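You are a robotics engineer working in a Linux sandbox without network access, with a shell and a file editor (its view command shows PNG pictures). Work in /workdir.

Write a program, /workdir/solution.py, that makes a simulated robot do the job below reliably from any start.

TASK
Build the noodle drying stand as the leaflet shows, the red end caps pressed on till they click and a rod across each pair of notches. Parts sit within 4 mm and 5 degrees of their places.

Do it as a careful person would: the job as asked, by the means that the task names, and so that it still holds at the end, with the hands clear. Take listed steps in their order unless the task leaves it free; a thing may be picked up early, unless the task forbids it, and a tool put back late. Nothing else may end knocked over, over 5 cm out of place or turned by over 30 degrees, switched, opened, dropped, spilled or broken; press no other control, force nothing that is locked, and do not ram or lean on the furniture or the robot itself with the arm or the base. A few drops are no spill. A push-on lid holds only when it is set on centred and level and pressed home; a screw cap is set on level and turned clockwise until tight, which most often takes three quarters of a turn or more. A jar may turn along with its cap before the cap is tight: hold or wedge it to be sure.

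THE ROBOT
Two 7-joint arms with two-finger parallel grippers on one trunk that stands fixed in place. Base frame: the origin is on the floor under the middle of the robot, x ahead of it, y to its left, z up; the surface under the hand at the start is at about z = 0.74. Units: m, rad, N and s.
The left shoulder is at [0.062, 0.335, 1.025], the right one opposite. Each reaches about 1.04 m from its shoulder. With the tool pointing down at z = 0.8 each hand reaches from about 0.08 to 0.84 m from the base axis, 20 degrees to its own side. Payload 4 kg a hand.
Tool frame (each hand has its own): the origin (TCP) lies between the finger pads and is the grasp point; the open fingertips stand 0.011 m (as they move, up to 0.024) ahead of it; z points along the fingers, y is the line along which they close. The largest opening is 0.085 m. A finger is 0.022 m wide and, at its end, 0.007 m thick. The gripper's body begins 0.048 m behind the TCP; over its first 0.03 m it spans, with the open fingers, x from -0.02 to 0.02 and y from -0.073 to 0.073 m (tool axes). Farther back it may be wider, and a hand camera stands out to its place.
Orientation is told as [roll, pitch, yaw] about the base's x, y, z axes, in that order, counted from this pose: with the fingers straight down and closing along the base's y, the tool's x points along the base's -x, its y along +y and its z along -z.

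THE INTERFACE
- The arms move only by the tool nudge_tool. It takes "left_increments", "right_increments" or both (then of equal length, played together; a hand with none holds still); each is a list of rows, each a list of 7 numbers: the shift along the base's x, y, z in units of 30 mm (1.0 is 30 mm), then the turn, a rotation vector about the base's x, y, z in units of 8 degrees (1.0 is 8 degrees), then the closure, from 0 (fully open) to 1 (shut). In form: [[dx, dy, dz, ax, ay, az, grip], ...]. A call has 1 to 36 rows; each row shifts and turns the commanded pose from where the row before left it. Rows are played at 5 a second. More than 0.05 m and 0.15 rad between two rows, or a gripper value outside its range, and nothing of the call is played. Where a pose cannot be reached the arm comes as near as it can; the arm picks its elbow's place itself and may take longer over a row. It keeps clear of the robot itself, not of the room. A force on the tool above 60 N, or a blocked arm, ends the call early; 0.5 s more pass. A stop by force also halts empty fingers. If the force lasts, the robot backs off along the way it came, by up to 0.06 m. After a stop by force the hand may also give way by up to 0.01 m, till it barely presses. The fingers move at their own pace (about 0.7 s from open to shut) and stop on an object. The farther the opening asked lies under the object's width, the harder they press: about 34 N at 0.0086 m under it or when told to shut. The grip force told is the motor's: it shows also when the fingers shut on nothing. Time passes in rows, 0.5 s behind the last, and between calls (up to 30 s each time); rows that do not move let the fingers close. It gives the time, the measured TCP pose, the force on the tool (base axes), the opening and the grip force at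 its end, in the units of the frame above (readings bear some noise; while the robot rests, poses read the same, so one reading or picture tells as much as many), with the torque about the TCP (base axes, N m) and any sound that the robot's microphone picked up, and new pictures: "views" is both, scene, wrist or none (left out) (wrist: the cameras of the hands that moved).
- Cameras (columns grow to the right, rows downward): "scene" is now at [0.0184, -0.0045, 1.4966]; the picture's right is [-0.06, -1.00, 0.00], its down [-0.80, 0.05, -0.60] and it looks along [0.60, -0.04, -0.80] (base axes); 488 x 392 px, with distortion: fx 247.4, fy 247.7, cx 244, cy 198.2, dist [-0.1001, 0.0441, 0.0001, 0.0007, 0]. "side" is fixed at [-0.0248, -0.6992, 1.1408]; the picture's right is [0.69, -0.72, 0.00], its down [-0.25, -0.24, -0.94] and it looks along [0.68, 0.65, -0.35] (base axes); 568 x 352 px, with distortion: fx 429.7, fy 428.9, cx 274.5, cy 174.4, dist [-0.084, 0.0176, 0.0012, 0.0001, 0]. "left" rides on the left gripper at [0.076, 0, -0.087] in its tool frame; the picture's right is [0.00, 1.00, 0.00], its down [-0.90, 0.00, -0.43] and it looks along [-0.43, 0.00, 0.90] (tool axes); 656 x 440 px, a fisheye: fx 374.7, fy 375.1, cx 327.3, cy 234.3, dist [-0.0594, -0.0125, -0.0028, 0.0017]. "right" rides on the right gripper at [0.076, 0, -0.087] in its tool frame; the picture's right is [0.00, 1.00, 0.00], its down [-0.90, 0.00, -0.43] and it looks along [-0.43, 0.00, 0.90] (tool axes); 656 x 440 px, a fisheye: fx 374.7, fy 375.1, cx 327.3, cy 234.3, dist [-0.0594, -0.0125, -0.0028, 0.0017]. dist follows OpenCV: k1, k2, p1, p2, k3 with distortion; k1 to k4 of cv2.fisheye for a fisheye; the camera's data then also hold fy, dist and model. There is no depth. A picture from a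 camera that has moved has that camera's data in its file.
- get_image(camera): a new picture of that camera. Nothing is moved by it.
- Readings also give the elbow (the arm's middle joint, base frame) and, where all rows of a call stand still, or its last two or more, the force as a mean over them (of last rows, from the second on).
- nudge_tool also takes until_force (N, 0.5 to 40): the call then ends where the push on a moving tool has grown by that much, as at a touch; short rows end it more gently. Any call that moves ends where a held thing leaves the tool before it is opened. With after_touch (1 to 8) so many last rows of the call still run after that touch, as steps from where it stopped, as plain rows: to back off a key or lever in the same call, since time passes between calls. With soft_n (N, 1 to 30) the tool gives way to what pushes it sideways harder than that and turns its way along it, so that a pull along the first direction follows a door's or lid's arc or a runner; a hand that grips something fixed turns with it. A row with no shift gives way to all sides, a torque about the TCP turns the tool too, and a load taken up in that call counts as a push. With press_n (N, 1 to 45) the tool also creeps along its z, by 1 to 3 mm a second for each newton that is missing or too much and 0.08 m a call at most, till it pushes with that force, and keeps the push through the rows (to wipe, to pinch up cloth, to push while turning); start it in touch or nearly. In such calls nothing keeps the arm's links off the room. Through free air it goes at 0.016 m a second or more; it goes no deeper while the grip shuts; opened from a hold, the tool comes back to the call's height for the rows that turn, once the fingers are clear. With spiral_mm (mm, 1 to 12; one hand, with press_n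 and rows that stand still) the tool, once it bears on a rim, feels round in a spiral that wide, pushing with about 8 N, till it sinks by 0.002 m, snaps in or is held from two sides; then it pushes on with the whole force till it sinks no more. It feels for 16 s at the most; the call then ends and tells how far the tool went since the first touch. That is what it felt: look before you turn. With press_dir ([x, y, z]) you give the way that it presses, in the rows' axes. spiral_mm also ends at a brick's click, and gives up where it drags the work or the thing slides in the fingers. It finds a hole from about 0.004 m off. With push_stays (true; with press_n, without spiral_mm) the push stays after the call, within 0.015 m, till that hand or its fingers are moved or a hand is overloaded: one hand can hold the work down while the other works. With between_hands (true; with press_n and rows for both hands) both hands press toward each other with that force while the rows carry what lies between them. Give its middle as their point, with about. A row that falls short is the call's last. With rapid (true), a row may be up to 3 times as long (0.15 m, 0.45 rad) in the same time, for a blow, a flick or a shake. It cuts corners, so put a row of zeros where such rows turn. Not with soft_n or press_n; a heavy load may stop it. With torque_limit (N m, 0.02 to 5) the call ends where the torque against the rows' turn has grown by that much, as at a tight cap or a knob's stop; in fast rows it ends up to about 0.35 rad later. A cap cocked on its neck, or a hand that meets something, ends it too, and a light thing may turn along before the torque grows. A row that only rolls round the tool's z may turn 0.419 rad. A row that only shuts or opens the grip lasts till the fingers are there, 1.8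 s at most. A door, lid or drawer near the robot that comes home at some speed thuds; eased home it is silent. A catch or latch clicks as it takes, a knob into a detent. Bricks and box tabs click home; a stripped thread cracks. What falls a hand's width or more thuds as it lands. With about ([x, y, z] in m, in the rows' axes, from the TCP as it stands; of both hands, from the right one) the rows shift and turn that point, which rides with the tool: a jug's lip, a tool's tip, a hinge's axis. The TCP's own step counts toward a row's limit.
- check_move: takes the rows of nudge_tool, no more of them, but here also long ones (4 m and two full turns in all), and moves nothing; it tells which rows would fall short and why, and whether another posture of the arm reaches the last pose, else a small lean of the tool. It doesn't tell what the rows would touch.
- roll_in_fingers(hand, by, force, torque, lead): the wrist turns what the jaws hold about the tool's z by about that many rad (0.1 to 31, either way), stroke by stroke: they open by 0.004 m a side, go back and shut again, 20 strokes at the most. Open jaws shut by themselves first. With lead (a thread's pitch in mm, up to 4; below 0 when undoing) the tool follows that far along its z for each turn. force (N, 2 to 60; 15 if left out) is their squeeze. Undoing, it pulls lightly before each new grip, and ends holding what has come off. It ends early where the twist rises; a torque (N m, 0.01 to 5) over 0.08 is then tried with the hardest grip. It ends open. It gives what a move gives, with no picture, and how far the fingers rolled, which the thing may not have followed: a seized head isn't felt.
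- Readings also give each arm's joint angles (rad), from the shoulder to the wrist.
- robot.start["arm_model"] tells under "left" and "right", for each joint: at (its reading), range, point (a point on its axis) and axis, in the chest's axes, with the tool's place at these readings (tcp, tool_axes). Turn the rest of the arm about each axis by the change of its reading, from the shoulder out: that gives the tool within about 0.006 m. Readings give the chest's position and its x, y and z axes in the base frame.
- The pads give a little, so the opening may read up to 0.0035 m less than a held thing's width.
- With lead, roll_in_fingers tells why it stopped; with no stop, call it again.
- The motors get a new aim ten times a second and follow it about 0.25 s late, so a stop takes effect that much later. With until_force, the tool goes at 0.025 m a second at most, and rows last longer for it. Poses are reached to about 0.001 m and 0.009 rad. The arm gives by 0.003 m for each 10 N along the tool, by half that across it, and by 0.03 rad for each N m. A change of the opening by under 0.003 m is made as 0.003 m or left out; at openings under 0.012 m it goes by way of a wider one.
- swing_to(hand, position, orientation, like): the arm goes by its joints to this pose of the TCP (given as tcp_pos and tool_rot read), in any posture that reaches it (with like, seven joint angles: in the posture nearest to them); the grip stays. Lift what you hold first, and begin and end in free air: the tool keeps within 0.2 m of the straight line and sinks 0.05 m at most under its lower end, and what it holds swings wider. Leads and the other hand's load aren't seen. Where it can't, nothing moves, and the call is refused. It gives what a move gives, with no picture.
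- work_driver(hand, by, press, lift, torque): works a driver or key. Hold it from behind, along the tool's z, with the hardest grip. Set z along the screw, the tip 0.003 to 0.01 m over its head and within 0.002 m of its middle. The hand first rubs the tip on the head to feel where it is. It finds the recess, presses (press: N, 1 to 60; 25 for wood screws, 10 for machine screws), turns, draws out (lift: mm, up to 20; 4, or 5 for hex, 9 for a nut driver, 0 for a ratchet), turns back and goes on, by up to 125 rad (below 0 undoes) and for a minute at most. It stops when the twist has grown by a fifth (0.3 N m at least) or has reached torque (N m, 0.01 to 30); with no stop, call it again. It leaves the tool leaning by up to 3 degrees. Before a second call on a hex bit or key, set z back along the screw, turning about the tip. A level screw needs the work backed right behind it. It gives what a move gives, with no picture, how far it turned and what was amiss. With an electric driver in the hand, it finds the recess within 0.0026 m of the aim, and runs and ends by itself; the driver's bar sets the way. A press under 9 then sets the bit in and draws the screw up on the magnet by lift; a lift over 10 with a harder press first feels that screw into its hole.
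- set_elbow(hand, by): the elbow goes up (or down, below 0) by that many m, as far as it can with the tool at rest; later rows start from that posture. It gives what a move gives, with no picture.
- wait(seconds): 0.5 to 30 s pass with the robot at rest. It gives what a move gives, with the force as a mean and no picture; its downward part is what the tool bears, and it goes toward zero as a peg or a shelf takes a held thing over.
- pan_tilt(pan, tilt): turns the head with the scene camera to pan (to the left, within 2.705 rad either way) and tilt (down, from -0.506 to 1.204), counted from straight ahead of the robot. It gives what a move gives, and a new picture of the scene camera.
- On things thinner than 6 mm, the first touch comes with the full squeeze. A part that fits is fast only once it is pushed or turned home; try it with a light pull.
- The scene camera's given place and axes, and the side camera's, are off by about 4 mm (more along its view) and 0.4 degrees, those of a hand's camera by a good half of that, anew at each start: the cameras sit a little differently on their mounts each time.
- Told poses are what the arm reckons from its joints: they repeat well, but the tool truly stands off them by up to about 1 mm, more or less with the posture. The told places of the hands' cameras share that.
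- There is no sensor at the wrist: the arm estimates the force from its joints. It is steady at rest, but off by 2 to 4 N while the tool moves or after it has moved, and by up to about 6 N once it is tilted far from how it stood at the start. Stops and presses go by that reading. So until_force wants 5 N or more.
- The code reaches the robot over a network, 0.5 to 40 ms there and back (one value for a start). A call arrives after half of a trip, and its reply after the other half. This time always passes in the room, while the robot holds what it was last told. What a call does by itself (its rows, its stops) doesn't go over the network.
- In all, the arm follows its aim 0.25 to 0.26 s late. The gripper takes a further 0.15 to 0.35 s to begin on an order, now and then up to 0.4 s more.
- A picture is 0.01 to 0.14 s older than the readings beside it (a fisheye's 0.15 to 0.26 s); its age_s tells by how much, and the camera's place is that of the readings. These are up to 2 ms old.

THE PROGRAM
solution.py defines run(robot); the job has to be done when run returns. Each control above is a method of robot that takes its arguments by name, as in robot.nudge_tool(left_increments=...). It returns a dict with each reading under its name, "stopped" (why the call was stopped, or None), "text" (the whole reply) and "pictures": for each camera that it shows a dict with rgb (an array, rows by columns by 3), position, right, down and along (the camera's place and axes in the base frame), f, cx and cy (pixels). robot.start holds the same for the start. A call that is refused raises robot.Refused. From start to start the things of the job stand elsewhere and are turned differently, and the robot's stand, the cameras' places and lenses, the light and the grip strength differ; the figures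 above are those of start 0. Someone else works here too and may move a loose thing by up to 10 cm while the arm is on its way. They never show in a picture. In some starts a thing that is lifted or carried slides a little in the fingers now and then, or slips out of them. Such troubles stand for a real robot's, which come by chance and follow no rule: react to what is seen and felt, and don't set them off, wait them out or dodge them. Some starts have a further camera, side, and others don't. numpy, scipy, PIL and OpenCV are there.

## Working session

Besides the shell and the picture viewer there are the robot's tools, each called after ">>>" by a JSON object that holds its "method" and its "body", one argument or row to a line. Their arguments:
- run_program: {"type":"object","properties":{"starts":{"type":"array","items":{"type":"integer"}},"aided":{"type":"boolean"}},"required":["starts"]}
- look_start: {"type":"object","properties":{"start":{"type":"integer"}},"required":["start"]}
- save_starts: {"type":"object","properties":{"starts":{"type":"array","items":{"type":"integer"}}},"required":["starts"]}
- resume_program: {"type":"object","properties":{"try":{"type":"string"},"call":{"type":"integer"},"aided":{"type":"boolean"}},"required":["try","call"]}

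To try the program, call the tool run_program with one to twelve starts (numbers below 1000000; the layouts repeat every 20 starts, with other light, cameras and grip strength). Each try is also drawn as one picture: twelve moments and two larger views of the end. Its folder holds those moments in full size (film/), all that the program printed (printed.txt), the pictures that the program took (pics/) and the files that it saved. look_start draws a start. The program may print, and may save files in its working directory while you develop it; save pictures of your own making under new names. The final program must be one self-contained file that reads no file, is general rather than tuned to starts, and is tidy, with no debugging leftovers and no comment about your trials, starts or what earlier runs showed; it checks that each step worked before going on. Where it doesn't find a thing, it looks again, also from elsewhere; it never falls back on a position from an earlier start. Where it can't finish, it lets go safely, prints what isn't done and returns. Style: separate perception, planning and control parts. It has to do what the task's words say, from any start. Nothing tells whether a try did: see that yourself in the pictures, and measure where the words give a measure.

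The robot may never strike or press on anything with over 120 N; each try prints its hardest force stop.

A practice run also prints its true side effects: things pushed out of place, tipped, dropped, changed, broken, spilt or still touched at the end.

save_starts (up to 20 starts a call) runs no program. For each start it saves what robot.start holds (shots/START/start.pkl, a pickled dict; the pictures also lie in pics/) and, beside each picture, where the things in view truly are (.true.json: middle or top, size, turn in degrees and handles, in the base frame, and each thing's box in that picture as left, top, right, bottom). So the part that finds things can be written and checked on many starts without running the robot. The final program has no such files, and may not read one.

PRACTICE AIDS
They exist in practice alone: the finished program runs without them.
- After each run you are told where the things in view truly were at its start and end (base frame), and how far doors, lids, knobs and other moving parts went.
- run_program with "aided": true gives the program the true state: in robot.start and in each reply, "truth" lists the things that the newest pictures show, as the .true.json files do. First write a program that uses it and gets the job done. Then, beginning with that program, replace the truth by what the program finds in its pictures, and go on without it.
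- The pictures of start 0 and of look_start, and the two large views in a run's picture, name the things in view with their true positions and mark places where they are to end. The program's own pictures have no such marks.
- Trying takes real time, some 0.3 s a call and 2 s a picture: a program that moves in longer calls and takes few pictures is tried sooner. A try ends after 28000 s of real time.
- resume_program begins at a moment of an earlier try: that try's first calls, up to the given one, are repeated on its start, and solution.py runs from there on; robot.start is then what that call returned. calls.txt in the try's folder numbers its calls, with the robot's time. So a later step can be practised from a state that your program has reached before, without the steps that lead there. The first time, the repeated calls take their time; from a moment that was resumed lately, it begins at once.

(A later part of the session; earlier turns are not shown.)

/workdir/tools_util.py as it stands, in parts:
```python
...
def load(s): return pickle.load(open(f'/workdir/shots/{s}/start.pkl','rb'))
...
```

>>> {"method": "run_program", "body": {
  "starts": [3,5],
  "aided": true
}}

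```text
start 3: the program ran to its end; ended at 531 s after 383 calls; force stops 0; side effects: none; picture: runs/009_start3/film.png
truly, at the start (base frame, m): wooden base middle [0.482, -0.115, 0.755], turned -86.0 degrees; post middle [0.558, -0.387, 0.831], turned -90.0 degrees; post middle [0.503, -0.387, 0.831], turned -90.0 degrees; post middle [0.448, -0.387, 0.831], turned -90.0 degrees; post middle [0.393, -0.387, 0.831], turned -90.0 degrees; notched rail middle [0.361, -0.097, 0.75], turned -90.0 degrees; notched rail middle [0.295, -0.124, 0.75], turned -87.0 degrees; noodle rod middle [0.433, 0.084, 0.758], turned -90.0 degrees; noodle rod middle [0.433, 0.12, 0.758], turned -90.0 degrees; noodle rod middle [0.433, 0.156, 0.758], turned -90.0 degrees; noodle rod middle [0.427, 0.192, 0.758], turned -91.0 degrees; noodle rod middle [0.433, 0.228, 0.758], turned -90.0 degrees; noodle rod middle [0.375, 0.296, 0.746], turned -107.0 degrees; red end cap middle [0.538, -0.342, 0.751], turned 18.0 degrees; red end cap middle [0.462, -0.304, 0.751], turned -82.0 degrees; red end cap middle [0.34, -0.317, 0.751], turned 172.0 degrees
truly, at the end (base frame, m): wooden base middle [0.482, -0.115, 0.755], turned -86.0 degrees; post middle [0.534, 0.011, 0.836], turned -90.0 degrees; post middle [0.414, 0.003, 0.836], turned -90.0 degrees; post middle [0.55, -0.233, 0.836], turned -90.0 degrees; post middle [0.43, -0.24, 0.836], turned -90.0 degrees; notched rail middle [0.422, -0.119, 0.905], turned -86.0 degrees; notched rail middle [0.542, -0.111, 0.905], turned -86.0 degrees; noodle rod middle [0.433, 0.084, 0.758], turned -90.0 degrees; noodle rod middle [0.433, 0.12, 0.758], turned -90.0 degrees; noodle rod middle [0.433, 0.156, 0.758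], turned -90.0 degrees; noodle rod middle [0.427, 0.192, 0.758], turned -91.0 degrees; noodle rod middle [0.433, 0.228, 0.758], turned -90.0 degrees; noodle rod middle [0.375, 0.296, 0.746], turned -107.0 degrees; red end cap middle [0.55, -0.233, 0.926], turned 18.0 degrees; red end cap middle [0.414, 0.003, 0.926], turned -82.0 degrees; red end cap middle [0.534, 0.011, 0.926], turned 172.0 degrees
, 1.0195] err [-0.   0.  -0.5] F [2.2, -0.1, 2.7] w 0.0281  
 491.9 left move [0.3747, 0.2957, 0.9995] err [-0.3 -0.3 -0.5] F [1.3, 0.1, 2.8] w 0.0281  
   pic high noodle rod
 493.9 left move [0.3744, 0.296, 0.8596] err [-0.6  0.  -0.4] F [0.8, -0.1, 3.4] w 0.0281  
   pic look noodle rod
 495.5 left move [0.3743, 0.2951, 0.7953] err [-0.7 -0.9 -0.2] F [1.9, 1.8, 1.4] w 0.0281  
 497.2 left down [0.3745, 0.2956, 0.7796] err [-0.5 -0.4 14.1] F [1.0, 1.0, 2.9] w 0.0281 stopped in row 6 (left hand): the force on the tool changed by as much as was asked; the c 
 498.7 left grip [0.3745, 0.2956, 0.7796] err [0. 0. 0.] F [0.4, -0.5, 3.0] w 0.0  
   pic grasp noodle rod
 500.1 left up [0.3745, 0.2954, 0.8106] err [ 0.  -0.2  0.6] F [2.2, -0.6, 1.4] w 0.0  
   pic held rod
 502.3 left up [0.3749, 0.2957, 0.9805] err [0.4 0.1 0.5] F [0.6, -0.3, 1.7] w 0.0  
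 505.4 left move [0.4788, -0.0554, 0.9803] err [ 0.5 -0.   0.3] F [1.9, 0.2, 1.3] w 0.0  
 506.8 left move [0.4788, -0.0553, 0.9499] err [ 0.5  0.1 -0.1] F [1.7, -0.9, 0.7] w 0.0  
   pic held rod
LOST rod
   pic lost
 508.4 left up [0.4792, -0.0555, 1.0002] err [ 0.9 -0.1  0.2] F [1.8, -1.8, 1.0] w 0.0  
   pic lost
 511.0 left move [0.4336, 0.1828, 1.0207] err [0.2 0.5 0.7] F [1.6, 0.0, 2.7] w 0.0  
   pic survey rod
 512.6 left grip [0.4338, 0.1827, 1.0204] err [0.4 0.4 0.4] F [1.8, 0.6, 2.2] w 0.0281  
 514.5 left move [0.3753, 0.296, 0.9998] err [ 0.3  0.  -0.2] F [0.7, -0.1, 2.1] w 0.0281  
   pic high noodle rod
 516.5 left move [0.3751, 0.2957, 0.8599] err [ 0.1 -0.3 -0.1] F [1.4, -0.5, 2.1] w 0.0281  
   pic look noodle rod
 518.0 left move [0.3755, 0.2962, 0.7955] err [0.5 0.2 0. ] F [1.6, 0.9, 1.2] w 0.0281  
 519.8 left down [0.3753, 0.2957, 0.7795] err [ 0.3 -0.3 14. ] F [0.3, 0.2, 2.5] w 0.0281 stopped in row 6 (left hand): the force on the tool changed by as much as was asked; the c 
 521.4 left grip [0.3753, 0.2961, 0.7796] err [0.  0.4 0.1] F [1.1, -1.0, -0.1] w 0.0  
   pic grasp noodle rod
 522.7 left up [0.3751, 0.2959, 0.8101] err [-0.2  0.2  0.1] F [2.2, -0.7, 2.2] w 0.0  
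   pic held rod
 524.9 left up [0.3755, 0.2965, 0.9804] err [0.2 0.8 0.4] F [2.0, 0.7, 2.0] w 0.0  
 527.8 left move [0.4767, -0.0189, 0.9794] err [ 0.6  0.6 -0.6] F [1.3, 0.2, 2.8] w 0.0  
 529.2 left move [0.476, -0.019, 0.9489] err [-0.1  0.5 -1.1] F [1.7, 0.4, 2.5] w 0.0  
   pic held rod
LOST rod
   pic lost
 530.8 left up [0.4761, -0.0191, 1.0001] err [0.  0.4 0.1] F [1.3, -0.8, 2.0] w 0.0  
   pic lost
   pic end

start 5: the program ran to its end; ended at 590 s after 418 calls; force stops 2, the hardest at 81 N; side effects: none; picture: runs/009_start5/film.png
truly, at the start (base frame, m): wooden base middle [0.434, 0.011, 0.755], turned -88.0 degrees; post middle [0.508, -0.287, 0.831], turned -90.0 degrees; post middle [0.453, -0.287, 0.831], turned -90.0 degrees; post middle [0.398, -0.287, 0.831], turned -90.0 degrees; post middle [0.343, -0.287, 0.831], turned -90.0 degrees; notched rail middle [0.301, -0.012, 0.75], turned -88.0 degrees; notched rail middle [0.247, 0.038, 0.75], turned 91.0 degrees; noodle rod middle [0.383, 0.184, 0.758], turned -90.0 degrees; noodle rod middle [0.375, 0.22, 0.758], turned -90.0 degrees; noodle rod middle [0.383, 0.256, 0.758], turned -90.0 degrees; noodle rod middle [0.383, 0.29, 0.758], turned -90.0 degrees; noodle rod middle [0.366, 0.327, 0.758], turned -89.0 degrees; noodle rod middle [0.392, 0.397, 0.746], turned -98.0 degrees; red end cap middle [0.632, -0.24, 0.751], turned -24.0 degrees; red end cap middle [0.271, -0.216, 0.751], turned -81.0 degrees; red end cap middle [0.358, -0.191, 0.751], turned -137.0 degrees
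truly, at the end (base frame, m): wooden base middle [0.432, -0.007, 0.755], turned -89.0 degrees; post middle [0.479, -0.123, 0.778], turned -179.0 degrees; post middle [0.355, 0.115, 0.861], turned -93.0 degrees; post middle [0.497, -0.124, 0.837], turned -117.0 degrees; post middle [0.371, -0.132, 0.837], turned -97.0 degrees; notched rail middle [0.357, -0.014, 0.917], turned -84.0 degrees; notched rail middle [0.538, -0.007, 0.888], turned 72.0 degrees; noodle rod middle [0.449, 0.107, 0.776], turned 61.0 degrees; noodle rod middle [0.463, 0.179, 0.756], turned 118.0 degrees; noodle rod middle [0.414, 0.054, 0.776], turned -113.0 degrees; noodle rod middle [0.424, -0.006, 0.851], turned 30.0 degrees; noodle rod middle [0.417, -0.023, 0.853], turned 110.0 degrees; noodle rod middle [0.432, -0.062, 0.916], turned 103.0 degrees; red end cap middle [0.632, -0.24, 0.751], turned -24.0 degrees; red end cap middle [0.535, 0.096, 0.751], turned -49.0 degrees; red end cap middle [0.342, 0.105, 0.951], turned -140.0 degrees
odle rod', (0.431, 0.101, 0.967), -88.0, 90) rel [ 0.5 -0.2 13.9]
        ('noodle rod', (0.463, 0.179, 0.756), 118.0, 84) rel [-35.4 152.3 178.5]
 582.8 left move [0.4316, 0.1053, 0.9513] err [ 0.4 -2.1  1.3] F [1.1, -1.2, 6.0] w 0.0119  ['stops so far: 2, the hardest at 81 N']
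        ('post', (0.362, 0.12, 0.862), -96.0, 5)
        ('post', (0.371, -0.128, 0.838), -97.0, 2)
        ('notched rail', (0.363, -0.005, 0.919), -87.0, 7)
        ('noodle rod', (0.431, 0.101, 0.94), -92.0, 68) rel [ 0.7  0.5 12.1]
        ('noodle rod', (0.426, -0.002, 0.853), 25.0, 32) rel [  9.5 -60.2 132.3]
        ('noodle rod', (0.432, -0.022, 0.915), 92.0, 80) rel [   5. -103.   83.]
        ('noodle rod', (0.434, -0.057, 0.917), 100.0, 85) rel [   4.6 -136.1   94.8]
        ('red end cap', (0.356, 0.116, 0.952), -143.0, 5)
 584.1 left move [0.4312, 0.1085, 0.9501] err [0.  1.1 0.1] F [1.4, -1.3, 7.3] w 0.0119  ['stops so far: 2, the hardest at 81 N']
        ('post', (0.362, 0.123, 0.862), -95.0, 4)
        ('post', (0.37, -0.126, 0.844), -97.0, 4)
        ('notched rail', (0.362, -0.001, 0.922), -88.0, 6)
        ('noodle rod', (0.431, 0.104, 0.939), -93.0, 67) rel [ 0.4  0.2 12. ]
        ('noodle rod', (0.432, -0.019, 0.917), 91.0, 78) rel [   4.  -104.3   80.3]
        ('red end cap', (0.357, 0.12, 0.952), -142.0, 4)
   pic held rod
 586.5 left down [0.4307, 0.1087, 0.9131] err [-0.5  1.3 -1.9] F [1.5, -0.3, 2.4] w 0.0116  ['stops so far: 2, the hardest at 81 N']
        ('post', (0.358, 0.115, 0.861), -94.0, 9)
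        ('post', (0.371, -0.132, 0.837), -98.0, 3)
        ('notched rail', (0.359, -0.014, 0.917), -86.0, 6)
        ('noodle rod', (0.433, 0.105, 0.905), -104.0, 48) rel [-2.1 -0.3  9. ]
        ('noodle rod', (0.425, -0.006, 0.852), 30.0, 33) rel [ 10.1 -81.6 100.8]
        ('noodle rod', (0.418, -0.023, 0.853), 110.0, 32) rel [ 17.6 -97.4 106.4]
        ('noodle rod', (0.433, -0.062, 0.916), 102.0, 85) rel [   3.1 -158.3   63.9]
        ('red end cap', (0.348, 0.105, 0.951), -141.0, 9)
 588.0 left grip [0.4307, 0.1088, 0.9132] err [0.  0.1 0.1] F [1.5, -0.2, 2.5] w 0.0241  ['stops so far: 2, the hardest at 81 N']
        ('post', (0.355, 0.115, 0.861), -93.0, 10)
        ('noodle rod', (0.449, 0.108, 0.776), 61.0, 90) rel [-16.6  52.4 127. ]
        ('red end cap', (0.343, 0.105, 0.951), -140.0, 10)
 589.8 left up [0.4311, 0.1092, 1.0198] err [ 0.4  0.5 -0.2] F [2.6, 0.6, 2.2] w 0.0241  ['stops so far: 2, the hardest at 81 N']
   pic done rod
   pic end
```

```bash
cd /workdir; grep -n -E "CALIB|MOVED|LOST|SNAP|heard" runs/009_start3/printed.txt | cut -c1-220 | head -30; echo; grep -n -E "CALIB|MOVED|LOST|SNAP|heard" runs/009_start5/printed.txt | cut -c1-220 | head -30; sed -n 38,85p runs/009_start5/printed.txt | cut -c1-200; du -sh runs/009*
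```

```text
33:CALIB right 27 [-1.33, 0.71, 1.05, -1.51, 0.13, 3.43, 482.07, -115.26, 770.06, 62.34] 0.17806213858234066 [ 0.482      -0.115       0.77        0.06981317]
241: 267.7 right press 20 [0.5356, 0.0114, 0.9604] err [ 0.5  0.8 -1.3] F [-1.4, 0.2, 20.0] w 0.0  ['heard: snap']
242:SNAP 20
278: 324.9 right press 20 [0.4148, 0.004, 0.9606] err [ 0.   1.1 -1.3] F [-1.7, 0.4, 19.9] w 0.0  ['heard: snap']
279:SNAP 20
317: 383.9 right press 20 [0.5507, -0.2319, 0.9607] err [ 0.2  0.3 -1.1] F [0.1, -1.1, 20.0] w 0.0  ['heard: snap']
318:SNAP 20
343:LOST rod
364:LOST rod
385:LOST rod
406:LOST rod
428:LOST rod
449:LOST rod

33:CALIB right 27 [-0.51, -0.57, 5.27, -0.24, 1.7, 1.13, 434.63, 11.44, 769.2, 35.88] 0.22849461815134953 [0.434      0.011      0.77       0.03490659]
61:LOST post
230: 231.7 right grip [0.4889, 0.1361, 0.9396] err [0.  0.  0.5] F [0.0, -0.4, 0.4] w 0.0357  ['heard: thud']
287: 303.4 right down [0.37, 0.1315, 0.9621] err [-0.3  0.3  5.1] F [-0.9, -0.5, 2.7] w 0.0 stopped in row 4 (right hand): the force on the tool changed by as much as was asked; the  ['heard: snap']
404:LOST cap
  38.9 right move [0.4251, -0.1667, 1.0] err [-0.4  0.3  0. ] F [-0.3, -0.5, 0.0] w 0.0853  
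   pic holder
  40.4 right grip [0.4251, -0.1667, 1.0002] err [-0.4  0.3  0.2] F [-0.2, -0.5, 0.3] w 0.0403  
  42.4 right move [0.5081, -0.2867, 0.9998] err [ 0.1  0.3 -0.2] F [-0.6, -0.1, -0.2] w 0.0403  
   pic high post
  43.8 right move [0.5079, -0.2863, 0.9602] err [-0.1  0.7  0.2] F [0.0, -1.1, 1.6] w 0.0403  
   pic look post
  45.4 right move [0.5077, -0.2862, 0.9152] err [-0.3  0.8  0.2] F [0.0, -0.7, 0.5] w 0.0403  
  47.5 right down [0.5074, -0.2869, 0.8847] err [-0.6  0.1 -0.3] F [-1.4, 1.0, 0.1] w 0.0403  
  49.0 right grip [0.5075, -0.2869, 0.8849] err [-0.5  0.1 -0.1] F [-1.1, 0.9, 0.3] w 0.0159  
   pic grasp post
  50.6 right up [0.5079, -0.2869, 0.9402] err [-0.1  0.1  0.2] F [-0.1, -0.2, 0.0] w 0.0159  
        ('post', (0.508, -0.286, 0.887), -90.0, 0) rel [-0.3  0.8 53.2]
  52.2 right move [0.5078, -0.2167, 0.9397] err [-0.2  0.3 -0.3] F [-0.8, 0.0, 0.9] w 0.0159  
        ('post', (0.508, -0.216, 0.886), -90.0, 0) rel [-0.4  0.6 53.7]
   pic held post
  53.5 right move [0.4897, -0.2167, 0.94] err [-0.5  0.3  0. ] F [0.4, -0.3, -0.1] w 0.0159  
        ('post', (0.49, -0.216, 0.887), -90.0, 0) rel [-0.5  0.6 53. ]
  54.8 right move [0.4905, -0.088, 0.9406] err [   0.3 -198.5    0.6] F [-1.3, -0.4, -0.3] w 0.0 stopped in row 4 (right hand): the held thing left the tool; the commanded pose is now the 
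        ('post', (0.484, -0.104, 0.78), -128.0, 85) rel [  5.9 -15.4 160.7]
  56.9 right move [0.4899, 0.1107, 0.9405] err [-0.3  0.2  0.5] F [0.3, 1.2, 1.0] w 0.0  
        ('post', (0.484, -0.104, 0.778), -178.0, 90) rel [   6.5 -214.7  162.5]
   pic held post
LOST post
   pic lost
  58.5 right up [0.4897, 0.1104, 1.0005] err [-0.5 -0.1  0.5] F [-0.5, -0.4, 0.7] w 0.0  
   pic lost
  60.1 right grip [0.4897, 0.1104, 1.0004] err [-0.5 -0.1  0.4] F [-0.4, -0.3, 0.7] w 0.04  
  63.3 right move [0.4525, -0.288, 1.0003] err [-0.5 -1.   0.3] F [-0.3, -0.4, 0.5] w 0.04  
   pic high post
  64.7 right move [0.4523, -0.2875, 0.9599] err [-0.7 -0.5 -0.1] F [0.1, -0.6, 1.7] w 0.04  
   pic look post
  66.3 right move [0.4527, -0.2875, 0.9151] err [-0.3 -0.5  0.1] F [-0.5, 0.1, 1.7] w 0.04  
  68.4 right down [0.4529, -0.2876, 0.8849] err [-0.1 -0.6 -0.1] F [-0.6, 1.0, 1.9] w 0.04  
  69.9 right grip [0.453, -0.2876, 0.885] err [ 0.  -0.6  0. ] F [-0.3, 1.0, 1.8] w 0.0159  
   pic grasp post
  71.5 right up [0.4531, -0.2879, 0.9402] err [ 0.1 -0.9  0.2] F [0.0, 0.9, 0.0] w 0.0159  
        ('post', (0.453, -0.287, 0.887), -90.0, 0) rel [ 0.2  0.8 53.2]
  73.1 right move [0.4526, -0.2172, 0.94] err [-0.4 -0.2  0. ] F [-0.7, -0.5, 1.3] w 0.0159  
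        ('post', (0.453, -0.217, 0.887), -90.0, 0) rel [-0.3  0.1 53. ]
   pic held post
  74.8 right move [0.3696, -0.2173, 0.9404] err [-0.7 -0.3  0.4] F [-0.2, 0.9, 0.5] w 0.0159  
        ('post', (0.37, -0.217, 0.887), -90.0, 0) rel [-0.3  0.2 53.4]
  77.8 right move [0.3696, 0.1054, 0.9399] err [-0.7 -0.8 -0.1] F [0.1, -0.4, 0.8] w 0.0159  
        ('post', (0.369, 0.106, 0.886), -90.0, 0) rel [ 0.7  0.6 53.9]
   pic held post
  79.2 right move [0.37, 0.1307, 0.9398] err [-0.3 -0.5 -0.2] F [-0.2, 0.2, 0.0] w 0.0159  
        ('post', (0.37, 0.131, 0.886), -90.0, 0) rel [ 0.1  0.3 53.8]
154M	runs/009_start3
157M	runs/009_start5
```

```bash
cd /workdir; df -h . | tail -1; cat > show.py <<'E'
import sys,pickle,cv2,numpy as np
L=pickle.load(open(sys.argv[1]+'/log.pkl','rb'))
if len(sys.argv)==2:
    print(' | '.join(f"{i} {l['tag']}" for i,l in enumerate(L))); sys.exit()
ims=[]
for i in map(int,sys.argv[2:]):
    im=L[i]['pic']['rgb'][...,::-1]
    if L[i]['cam'] in('left','right'): im=im[::-1,::-1]
    im=cv2.resize(im,(656,440)); cv2.putText(im,f"{i} {L[i]['tag']}",(5,18),0,0.6,(0,255,255),1); ims.append(im)
while len(ims)%3: ims.append(0*ims[0])
cv2.imwrite('tmp/a.png',np.vstack([np.hstack(ims[i:i+3]) for i in range(0,len(ims),3)]))
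E
python3 show.py runs/009_start3 | tr '|' '\n' | grep -n -E "rod" | head -8;  python3 show.py runs/009_start5 | cut -c1-400; sed -n 85,420p runs/009_start5/printed.txt | grep -E "rel|left the|force on the tool (above|ex)|stops so" | cut -c1-200 | head -70
```

```text
/dev/vda        252G  1.9G   80G   3% /
77: 76 survey rod 
78: 77 high noodle rod 
79: 78 look noodle rod 
80: 79 grasp noodle rod 
81: 80 held rod 
82: 81 held rod 
85: 84 survey rod 
86: 85 high noodle rod 
0 calib | 1 calib | 2 calib | 3 calib | 4 calib | 5 calib | 6 calib | 7 holder | 8 holder | 9 high post | 10 look post | 11 grasp post | 12 held post | 13 held post | 14 lost | 15 lost | 16 high post | 17 look post | 18 grasp post | 19 held post | 20 held post | 21 set post | 22 done post | 23 high post | 24 look post | 25 grasp post | 26 held post | 27 held post | 28 set post | 29 done post | 30 
        ('post', (0.37, 0.131, 0.886), -90.0, 0) rel [ 0.1  0.3 53.8]
        ('post', (0.37, 0.131, 0.837), -90.0, 0) rel [ 0.  -0.  52.9]
        ('post', (0.398, -0.287, 0.887), -90.0, 0) rel [ 0.3  0.1 53.8]
        ('post', (0.397, -0.217, 0.886), -90.0, 0) rel [ 1.4  0.1 53.9]
        ('post', (0.499, -0.217, 0.887), -90.0, 0) rel [ 0.8  0.2 52.8]
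        ('post', (0.498, -0.133, 0.887), -90.0, 0) rel [ 1.1  0.3 53.2]
        ('post', (0.499, -0.108, 0.887), -90.0, 0) rel [ 0.7  0.6 52.7]
        ('post', (0.481, -0.104, 0.778), -178.0, 90) rel [ 19.3   4.4 111.7]
        ('post', (0.499, -0.108, 0.837), -90.0, 0) rel [ 1.3  0.4 52.7]
        ('post', (0.343, -0.287, 0.887), -90.0, 0) rel [-0.7  0.6 53.2]
        ('post', (0.343, -0.217, 0.887), -90.0, 0) rel [-0.9  0.2 52.6]
        ('post', (0.379, -0.217, 0.886), -90.0, 0) rel [-0.4  0.6 53.3]
        ('post', (0.379, -0.137, 0.887), -90.0, 0) rel [-0.4  0.8 52.8]
        ('post', (0.378, -0.113, 0.887), -90.0, 0) rel [-0.1  0.1 52.8]
        ('post', (0.379, -0.112, 0.837), -90.0, 0) rel [-0.4  0.5 52.5]
        ('notched rail', (0.246, 0.039, 0.782), 91.0, 0) rel [ 1.3 -0.4 18.2]
        ('notched rail', (0.246, 0.038, 0.957), 91.0, 0) rel [ 0.4 -0.5 18.2]
        ('notched rail', (0.494, 0.014, 0.957), 92.0, 0) rel [ 0.9 -0.9 17.5]
        ('notched rail', (0.494, 0.014, 0.942), 92.0, 0) rel [ 0.9 -0.8 17.4]
        ('notched rail', (0.494, 0.016, 0.895), 92.0, 5) rel [ 1.  -0.4 18.2]
        ('notched rail', (0.494, 0.02, 0.893), 92.0, 6) rel [ 4.6  0.1 20. ]
        ('notched rail', (0.3, -0.012, 0.782), -88.0, 0) rel [ 0.8 -0.5 17.9]
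        ('notched rail', (0.3, -0.012, 0.957), -88.0, 0) rel [ 1.3 -0.4 17.6]
        ('notched rail', (0.374, 0.01, 0.957), -88.0, 0) rel [ 1.5 -0.2 18. ]
        ('notched rail', (0.374, 0.01, 0.942), -88.0, 0) rel [ 1.6 -0.2 17.8]
        ('notched rail', (0.374, 0.01, 0.905), -88.0, 0) rel [ 0.9 -0.1 18. ]
        ('red end cap', (0.271, -0.216, 0.783), -81.0, 0) rel [-0.5 -0.1 16.6]
        ('red end cap', (0.271, -0.216, 0.973), -81.0, 0) rel [-0.5 -0.2 17. ]
        ('red end cap', (0.49, 0.137, 0.973), -81.0, 0) rel [-0.5  0.8 16.7]
        ('red end cap', (0.49, 0.136, 0.949), -81.0, 0) rel [-0.3  0.1 15.9]
        ('red end cap', (0.489, 0.137, 0.923), -81.0, 0) rel [-0.1  1.  16.1]
        ('red end cap', (0.534, 0.092, 0.752), -49.0, 159) rel [-44.7 -43.3 187.9]
        ('red end cap', (0.358, -0.192, 0.783), -137.0, 0) rel [ 1.1  0.  17.9]
        ('red end cap', (0.357, -0.191, 0.973), -137.0, 0) rel [ 0.8  0.7 17.9]
        ('red end cap', (0.37, 0.131, 0.973), -137.0, 0) rel [ 0.9  0.  17.9]
        ('red end cap', (0.37, 0.131, 0.947), -137.0, 0) rel [ 0.8  0.4 18. ]
        ('red end cap', (0.37, 0.131, 0.928), -137.0, 0) rel [ 1.   0.8 17.2]
 337.9 right move [0.5672, 0.0933, 0.8346] err [33.2  2.3 36.6] F [-1.7, -3.1, 21.2] w 0.0455 stopped in row 3 (right hand): the held thing left the tool; the commanded pose is now the 
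 348.3 right up [0.5719, 0.1051, 0.8309] err [ 0.1  9.4 30.9] F [-2.9, -2.3, 15.7] w 0.0467 stopped in row 3 (right hand): the force on the tool passed its limit at 69 N (the reading ['stops so far: 1
 350.4 right up [0.5699, 0.1045, 0.9788] err [ -2.   -0.6 -11.2] F [-1.6, 0.9, 0.4] w 0.0351  ['stops so far: 1, the hardest at 69 N']
 351.8 right up [0.5729, 0.1059, 0.9901] err [1.  0.8 0.1] F [0.1, 0.0, 2.1] w 0.0351  ['stops so far: 1, the hardest at 69 N']
 354.1 right move [0.4995, -0.1132, 0.9899] err [ 0.5  0.1 -0.1] F [-0.6, -0.1, 1.5] w 0.0351  ['stops so far: 1, the hardest at 69 N']
 355.5 right move [0.4994, -0.1133, 0.965] err [0.4 0.  0. ] F [-1.8, -0.1, 1.1] w 0.0351  ['stops so far: 1, the hardest at 69 N']
 357.1 right down [0.4995, -0.1128, 0.9581] err [ 0.5  0.5 18.1] F [-1.1, -0.2, 2.1] w 0.0351 stopped in row 5 (right hand): the force on the tool changed by as much as was asked; the  ['stops so far:
 358.5 right grip [0.4995, -0.113, 0.9581] err [ 0.  -0.2  0. ] F [-0.9, 0.0, 0.2] w 0.0368  ['stops so far: 1, the hardest at 69 N']
 359.9 right up [0.4995, -0.113, 0.9902] err [ 0.  -0.2  0.2] F [-1.6, 0.0, 1.5] w 0.0365  ['stops so far: 1, the hardest at 69 N']
 370.3 right move [0.4991, -0.1086, 0.9911] err [ 0.1 -0.3  1.1] F [-2.5, -0.1, 0.9] w 0.0365  ['stops so far: 1, the hardest at 69 N']
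 372.1 right grip [0.4991, -0.1086, 0.9911] err [ 0.1 -0.3  1.1] F [-2.6, -0.1, 0.8] w 0.0  ['stops so far: 1, the hardest at 69 N']
 373.4 right move [0.4996, -0.1083, 0.9735] err [0.6 0.  1.5] F [-1.7, 0.2, 2.0] w 0.0  ['stops so far: 1, the hardest at 69 N']
 374.8 right move [0.4983, -0.1083, 0.9713] err [-0.7  0.  -0.7] F [-1.4, -1.5, 1.0] w 0.0  ['stops so far: 1, the hardest at 69 N']
 376.1 right down [0.4994, -0.1079, 0.9585] err [0.4 0.4 1.5] F [-1.2, 0.1, 4.8] w 0.0  ['stops so far: 1, the hardest at 69 N']
 377.9 right press 12 [0.4992, -0.1076, 0.9577] err [-0.2  0.3 -0.8] F [-0.7, -0.3, 11.1] w 0.0  ['stops so far: 1, the hardest at 69 N']
 379.6 right press 20 [0.4996, -0.1069, 0.9562] err [ 0.4  0.7 -1.5] F [-1.3, -0.4, 19.1] w 0.0  ['stops so far: 1, the hardest at 69 N']
 381.3 right press 30 [0.5004, -0.1063, 0.9542] err [ 0.8  0.6 -2. ] F [-2.2, -0.7, 28.7] w 0.0  ['stops so far: 1, the hardest at 69 N']
 383.1 right press 40 [0.501, -0.1058, 0.9519] err [ 0.6  0.5 -2.3] F [-2.4, -2.5, 38.4] w 0.0  ['stops so far: 1, the hardest at 69 N']
 384.8 right press 45 [0.5007, -0.1062, 0.9502] err [-0.3 -0.4 -1.7] F [-4.6, -5.6, 44.6] w 0.0  ['stops so far: 1, the hardest at 69 N']
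 386.3 right up [0.4985, -0.1088, 0.9948] err [ -2.2  -2.6 -25.2] F [-1.6, -0.9, 1.9] w 0.0  ['stops so far: 1, the hardest at 69 N']
 387.7 right up [0.5008, -0.1057, 1.0199] err [ 0.1  0.5 -0.1] F [-2.3, 0.4, 1.1] w 0.0  ['stops so far: 1, the hardest at 69 N']
 389.9 right move [0.4139, -0.2395, 1.0405] err [ 0.3 -0.   0.5] F [0.2, 0.7, 1.8] w 0.0  ['stops so far: 1, the hardest at 69 N']
 391.5 right grip [0.4139, -0.2395, 1.0405] err [ 0.3 -0.   0.5] F [0.1, 0.6, 1.8] w 0.036  ['stops so far: 1, the hardest at 69 N']
 401.8 right move [0.5346, 0.0918, 0.999] err [-0.4  0.8 -1. ] F [-0.8, 0.2, 0.4] w 0.036  ['stops so far: 1, the hardest at 69 N']
 403.7 right move [0.5356, 0.0962, 0.8446] err [0.6 5.2 4.6] F [0.7, 3.3, 8.3] w 0.0365  ['stops so far: 1, the hardest at 69 N']
 405.1 right move [0.5356, 0.0927, 0.8422] err [0.6 1.7 2.2] F [-0.2, 5.0, 10.8] w 0.0365  ['stops so far: 1, the hardest at 69 N']
 406.7 right move [0.5318, 0.0965, 0.827] err [-3.2  5.5 29. ] F [-18.7, -0.5, 52.8] w 0.0345  ['stops so far: 1, the hardest at 69 N']
 407.5 right move [0.5345, 0.0963, 0.8337] err [-0.5  5.3 35.7] F [-3.2, -4.2, 12.7] w 0.0365 stopped in row 2 (right hand): the force on the tool passed its limit at 81 N (the reading ['stops so far:
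 408.7 right down [0.536, 0.0965, 0.8358] err [ 1.5  0.2 32.1] F [-1.8, -2.9, 7.8] w 0.0365 stopped in row 4 (right hand): the force on the tool changed by as much as was asked; the  ['stops so far: 2
 410.3 right grip [0.5374, 0.1007, 0.8394] err [1.4 4.2 3.6] F [-0.1, 2.5, 11.6] w 0.0  ['stops so far: 2, the hardest at 81 N']
 411.7 right up [0.5433, 0.1007, 0.8172] err [ 5.9  0.  17.2] F [3.0, 0.5, 31.3] w 0.0  ['stops so far: 2, the hardest at 81 N']
 413.0 right up [0.5405, 0.1013, 0.8118] err [ 3.1  0.6 11.8] F [3.9, 3.9, 42.0] w 0.0  ['stops so far: 2, the hardest at 81 N']
 415.2 right up [0.5285, 0.0972, 0.9525] err [-12.   -4.1 -37.5] F [-1.1, -0.4, 0.7] w 0.0  ['stops so far: 2, the hardest at 81 N']
```

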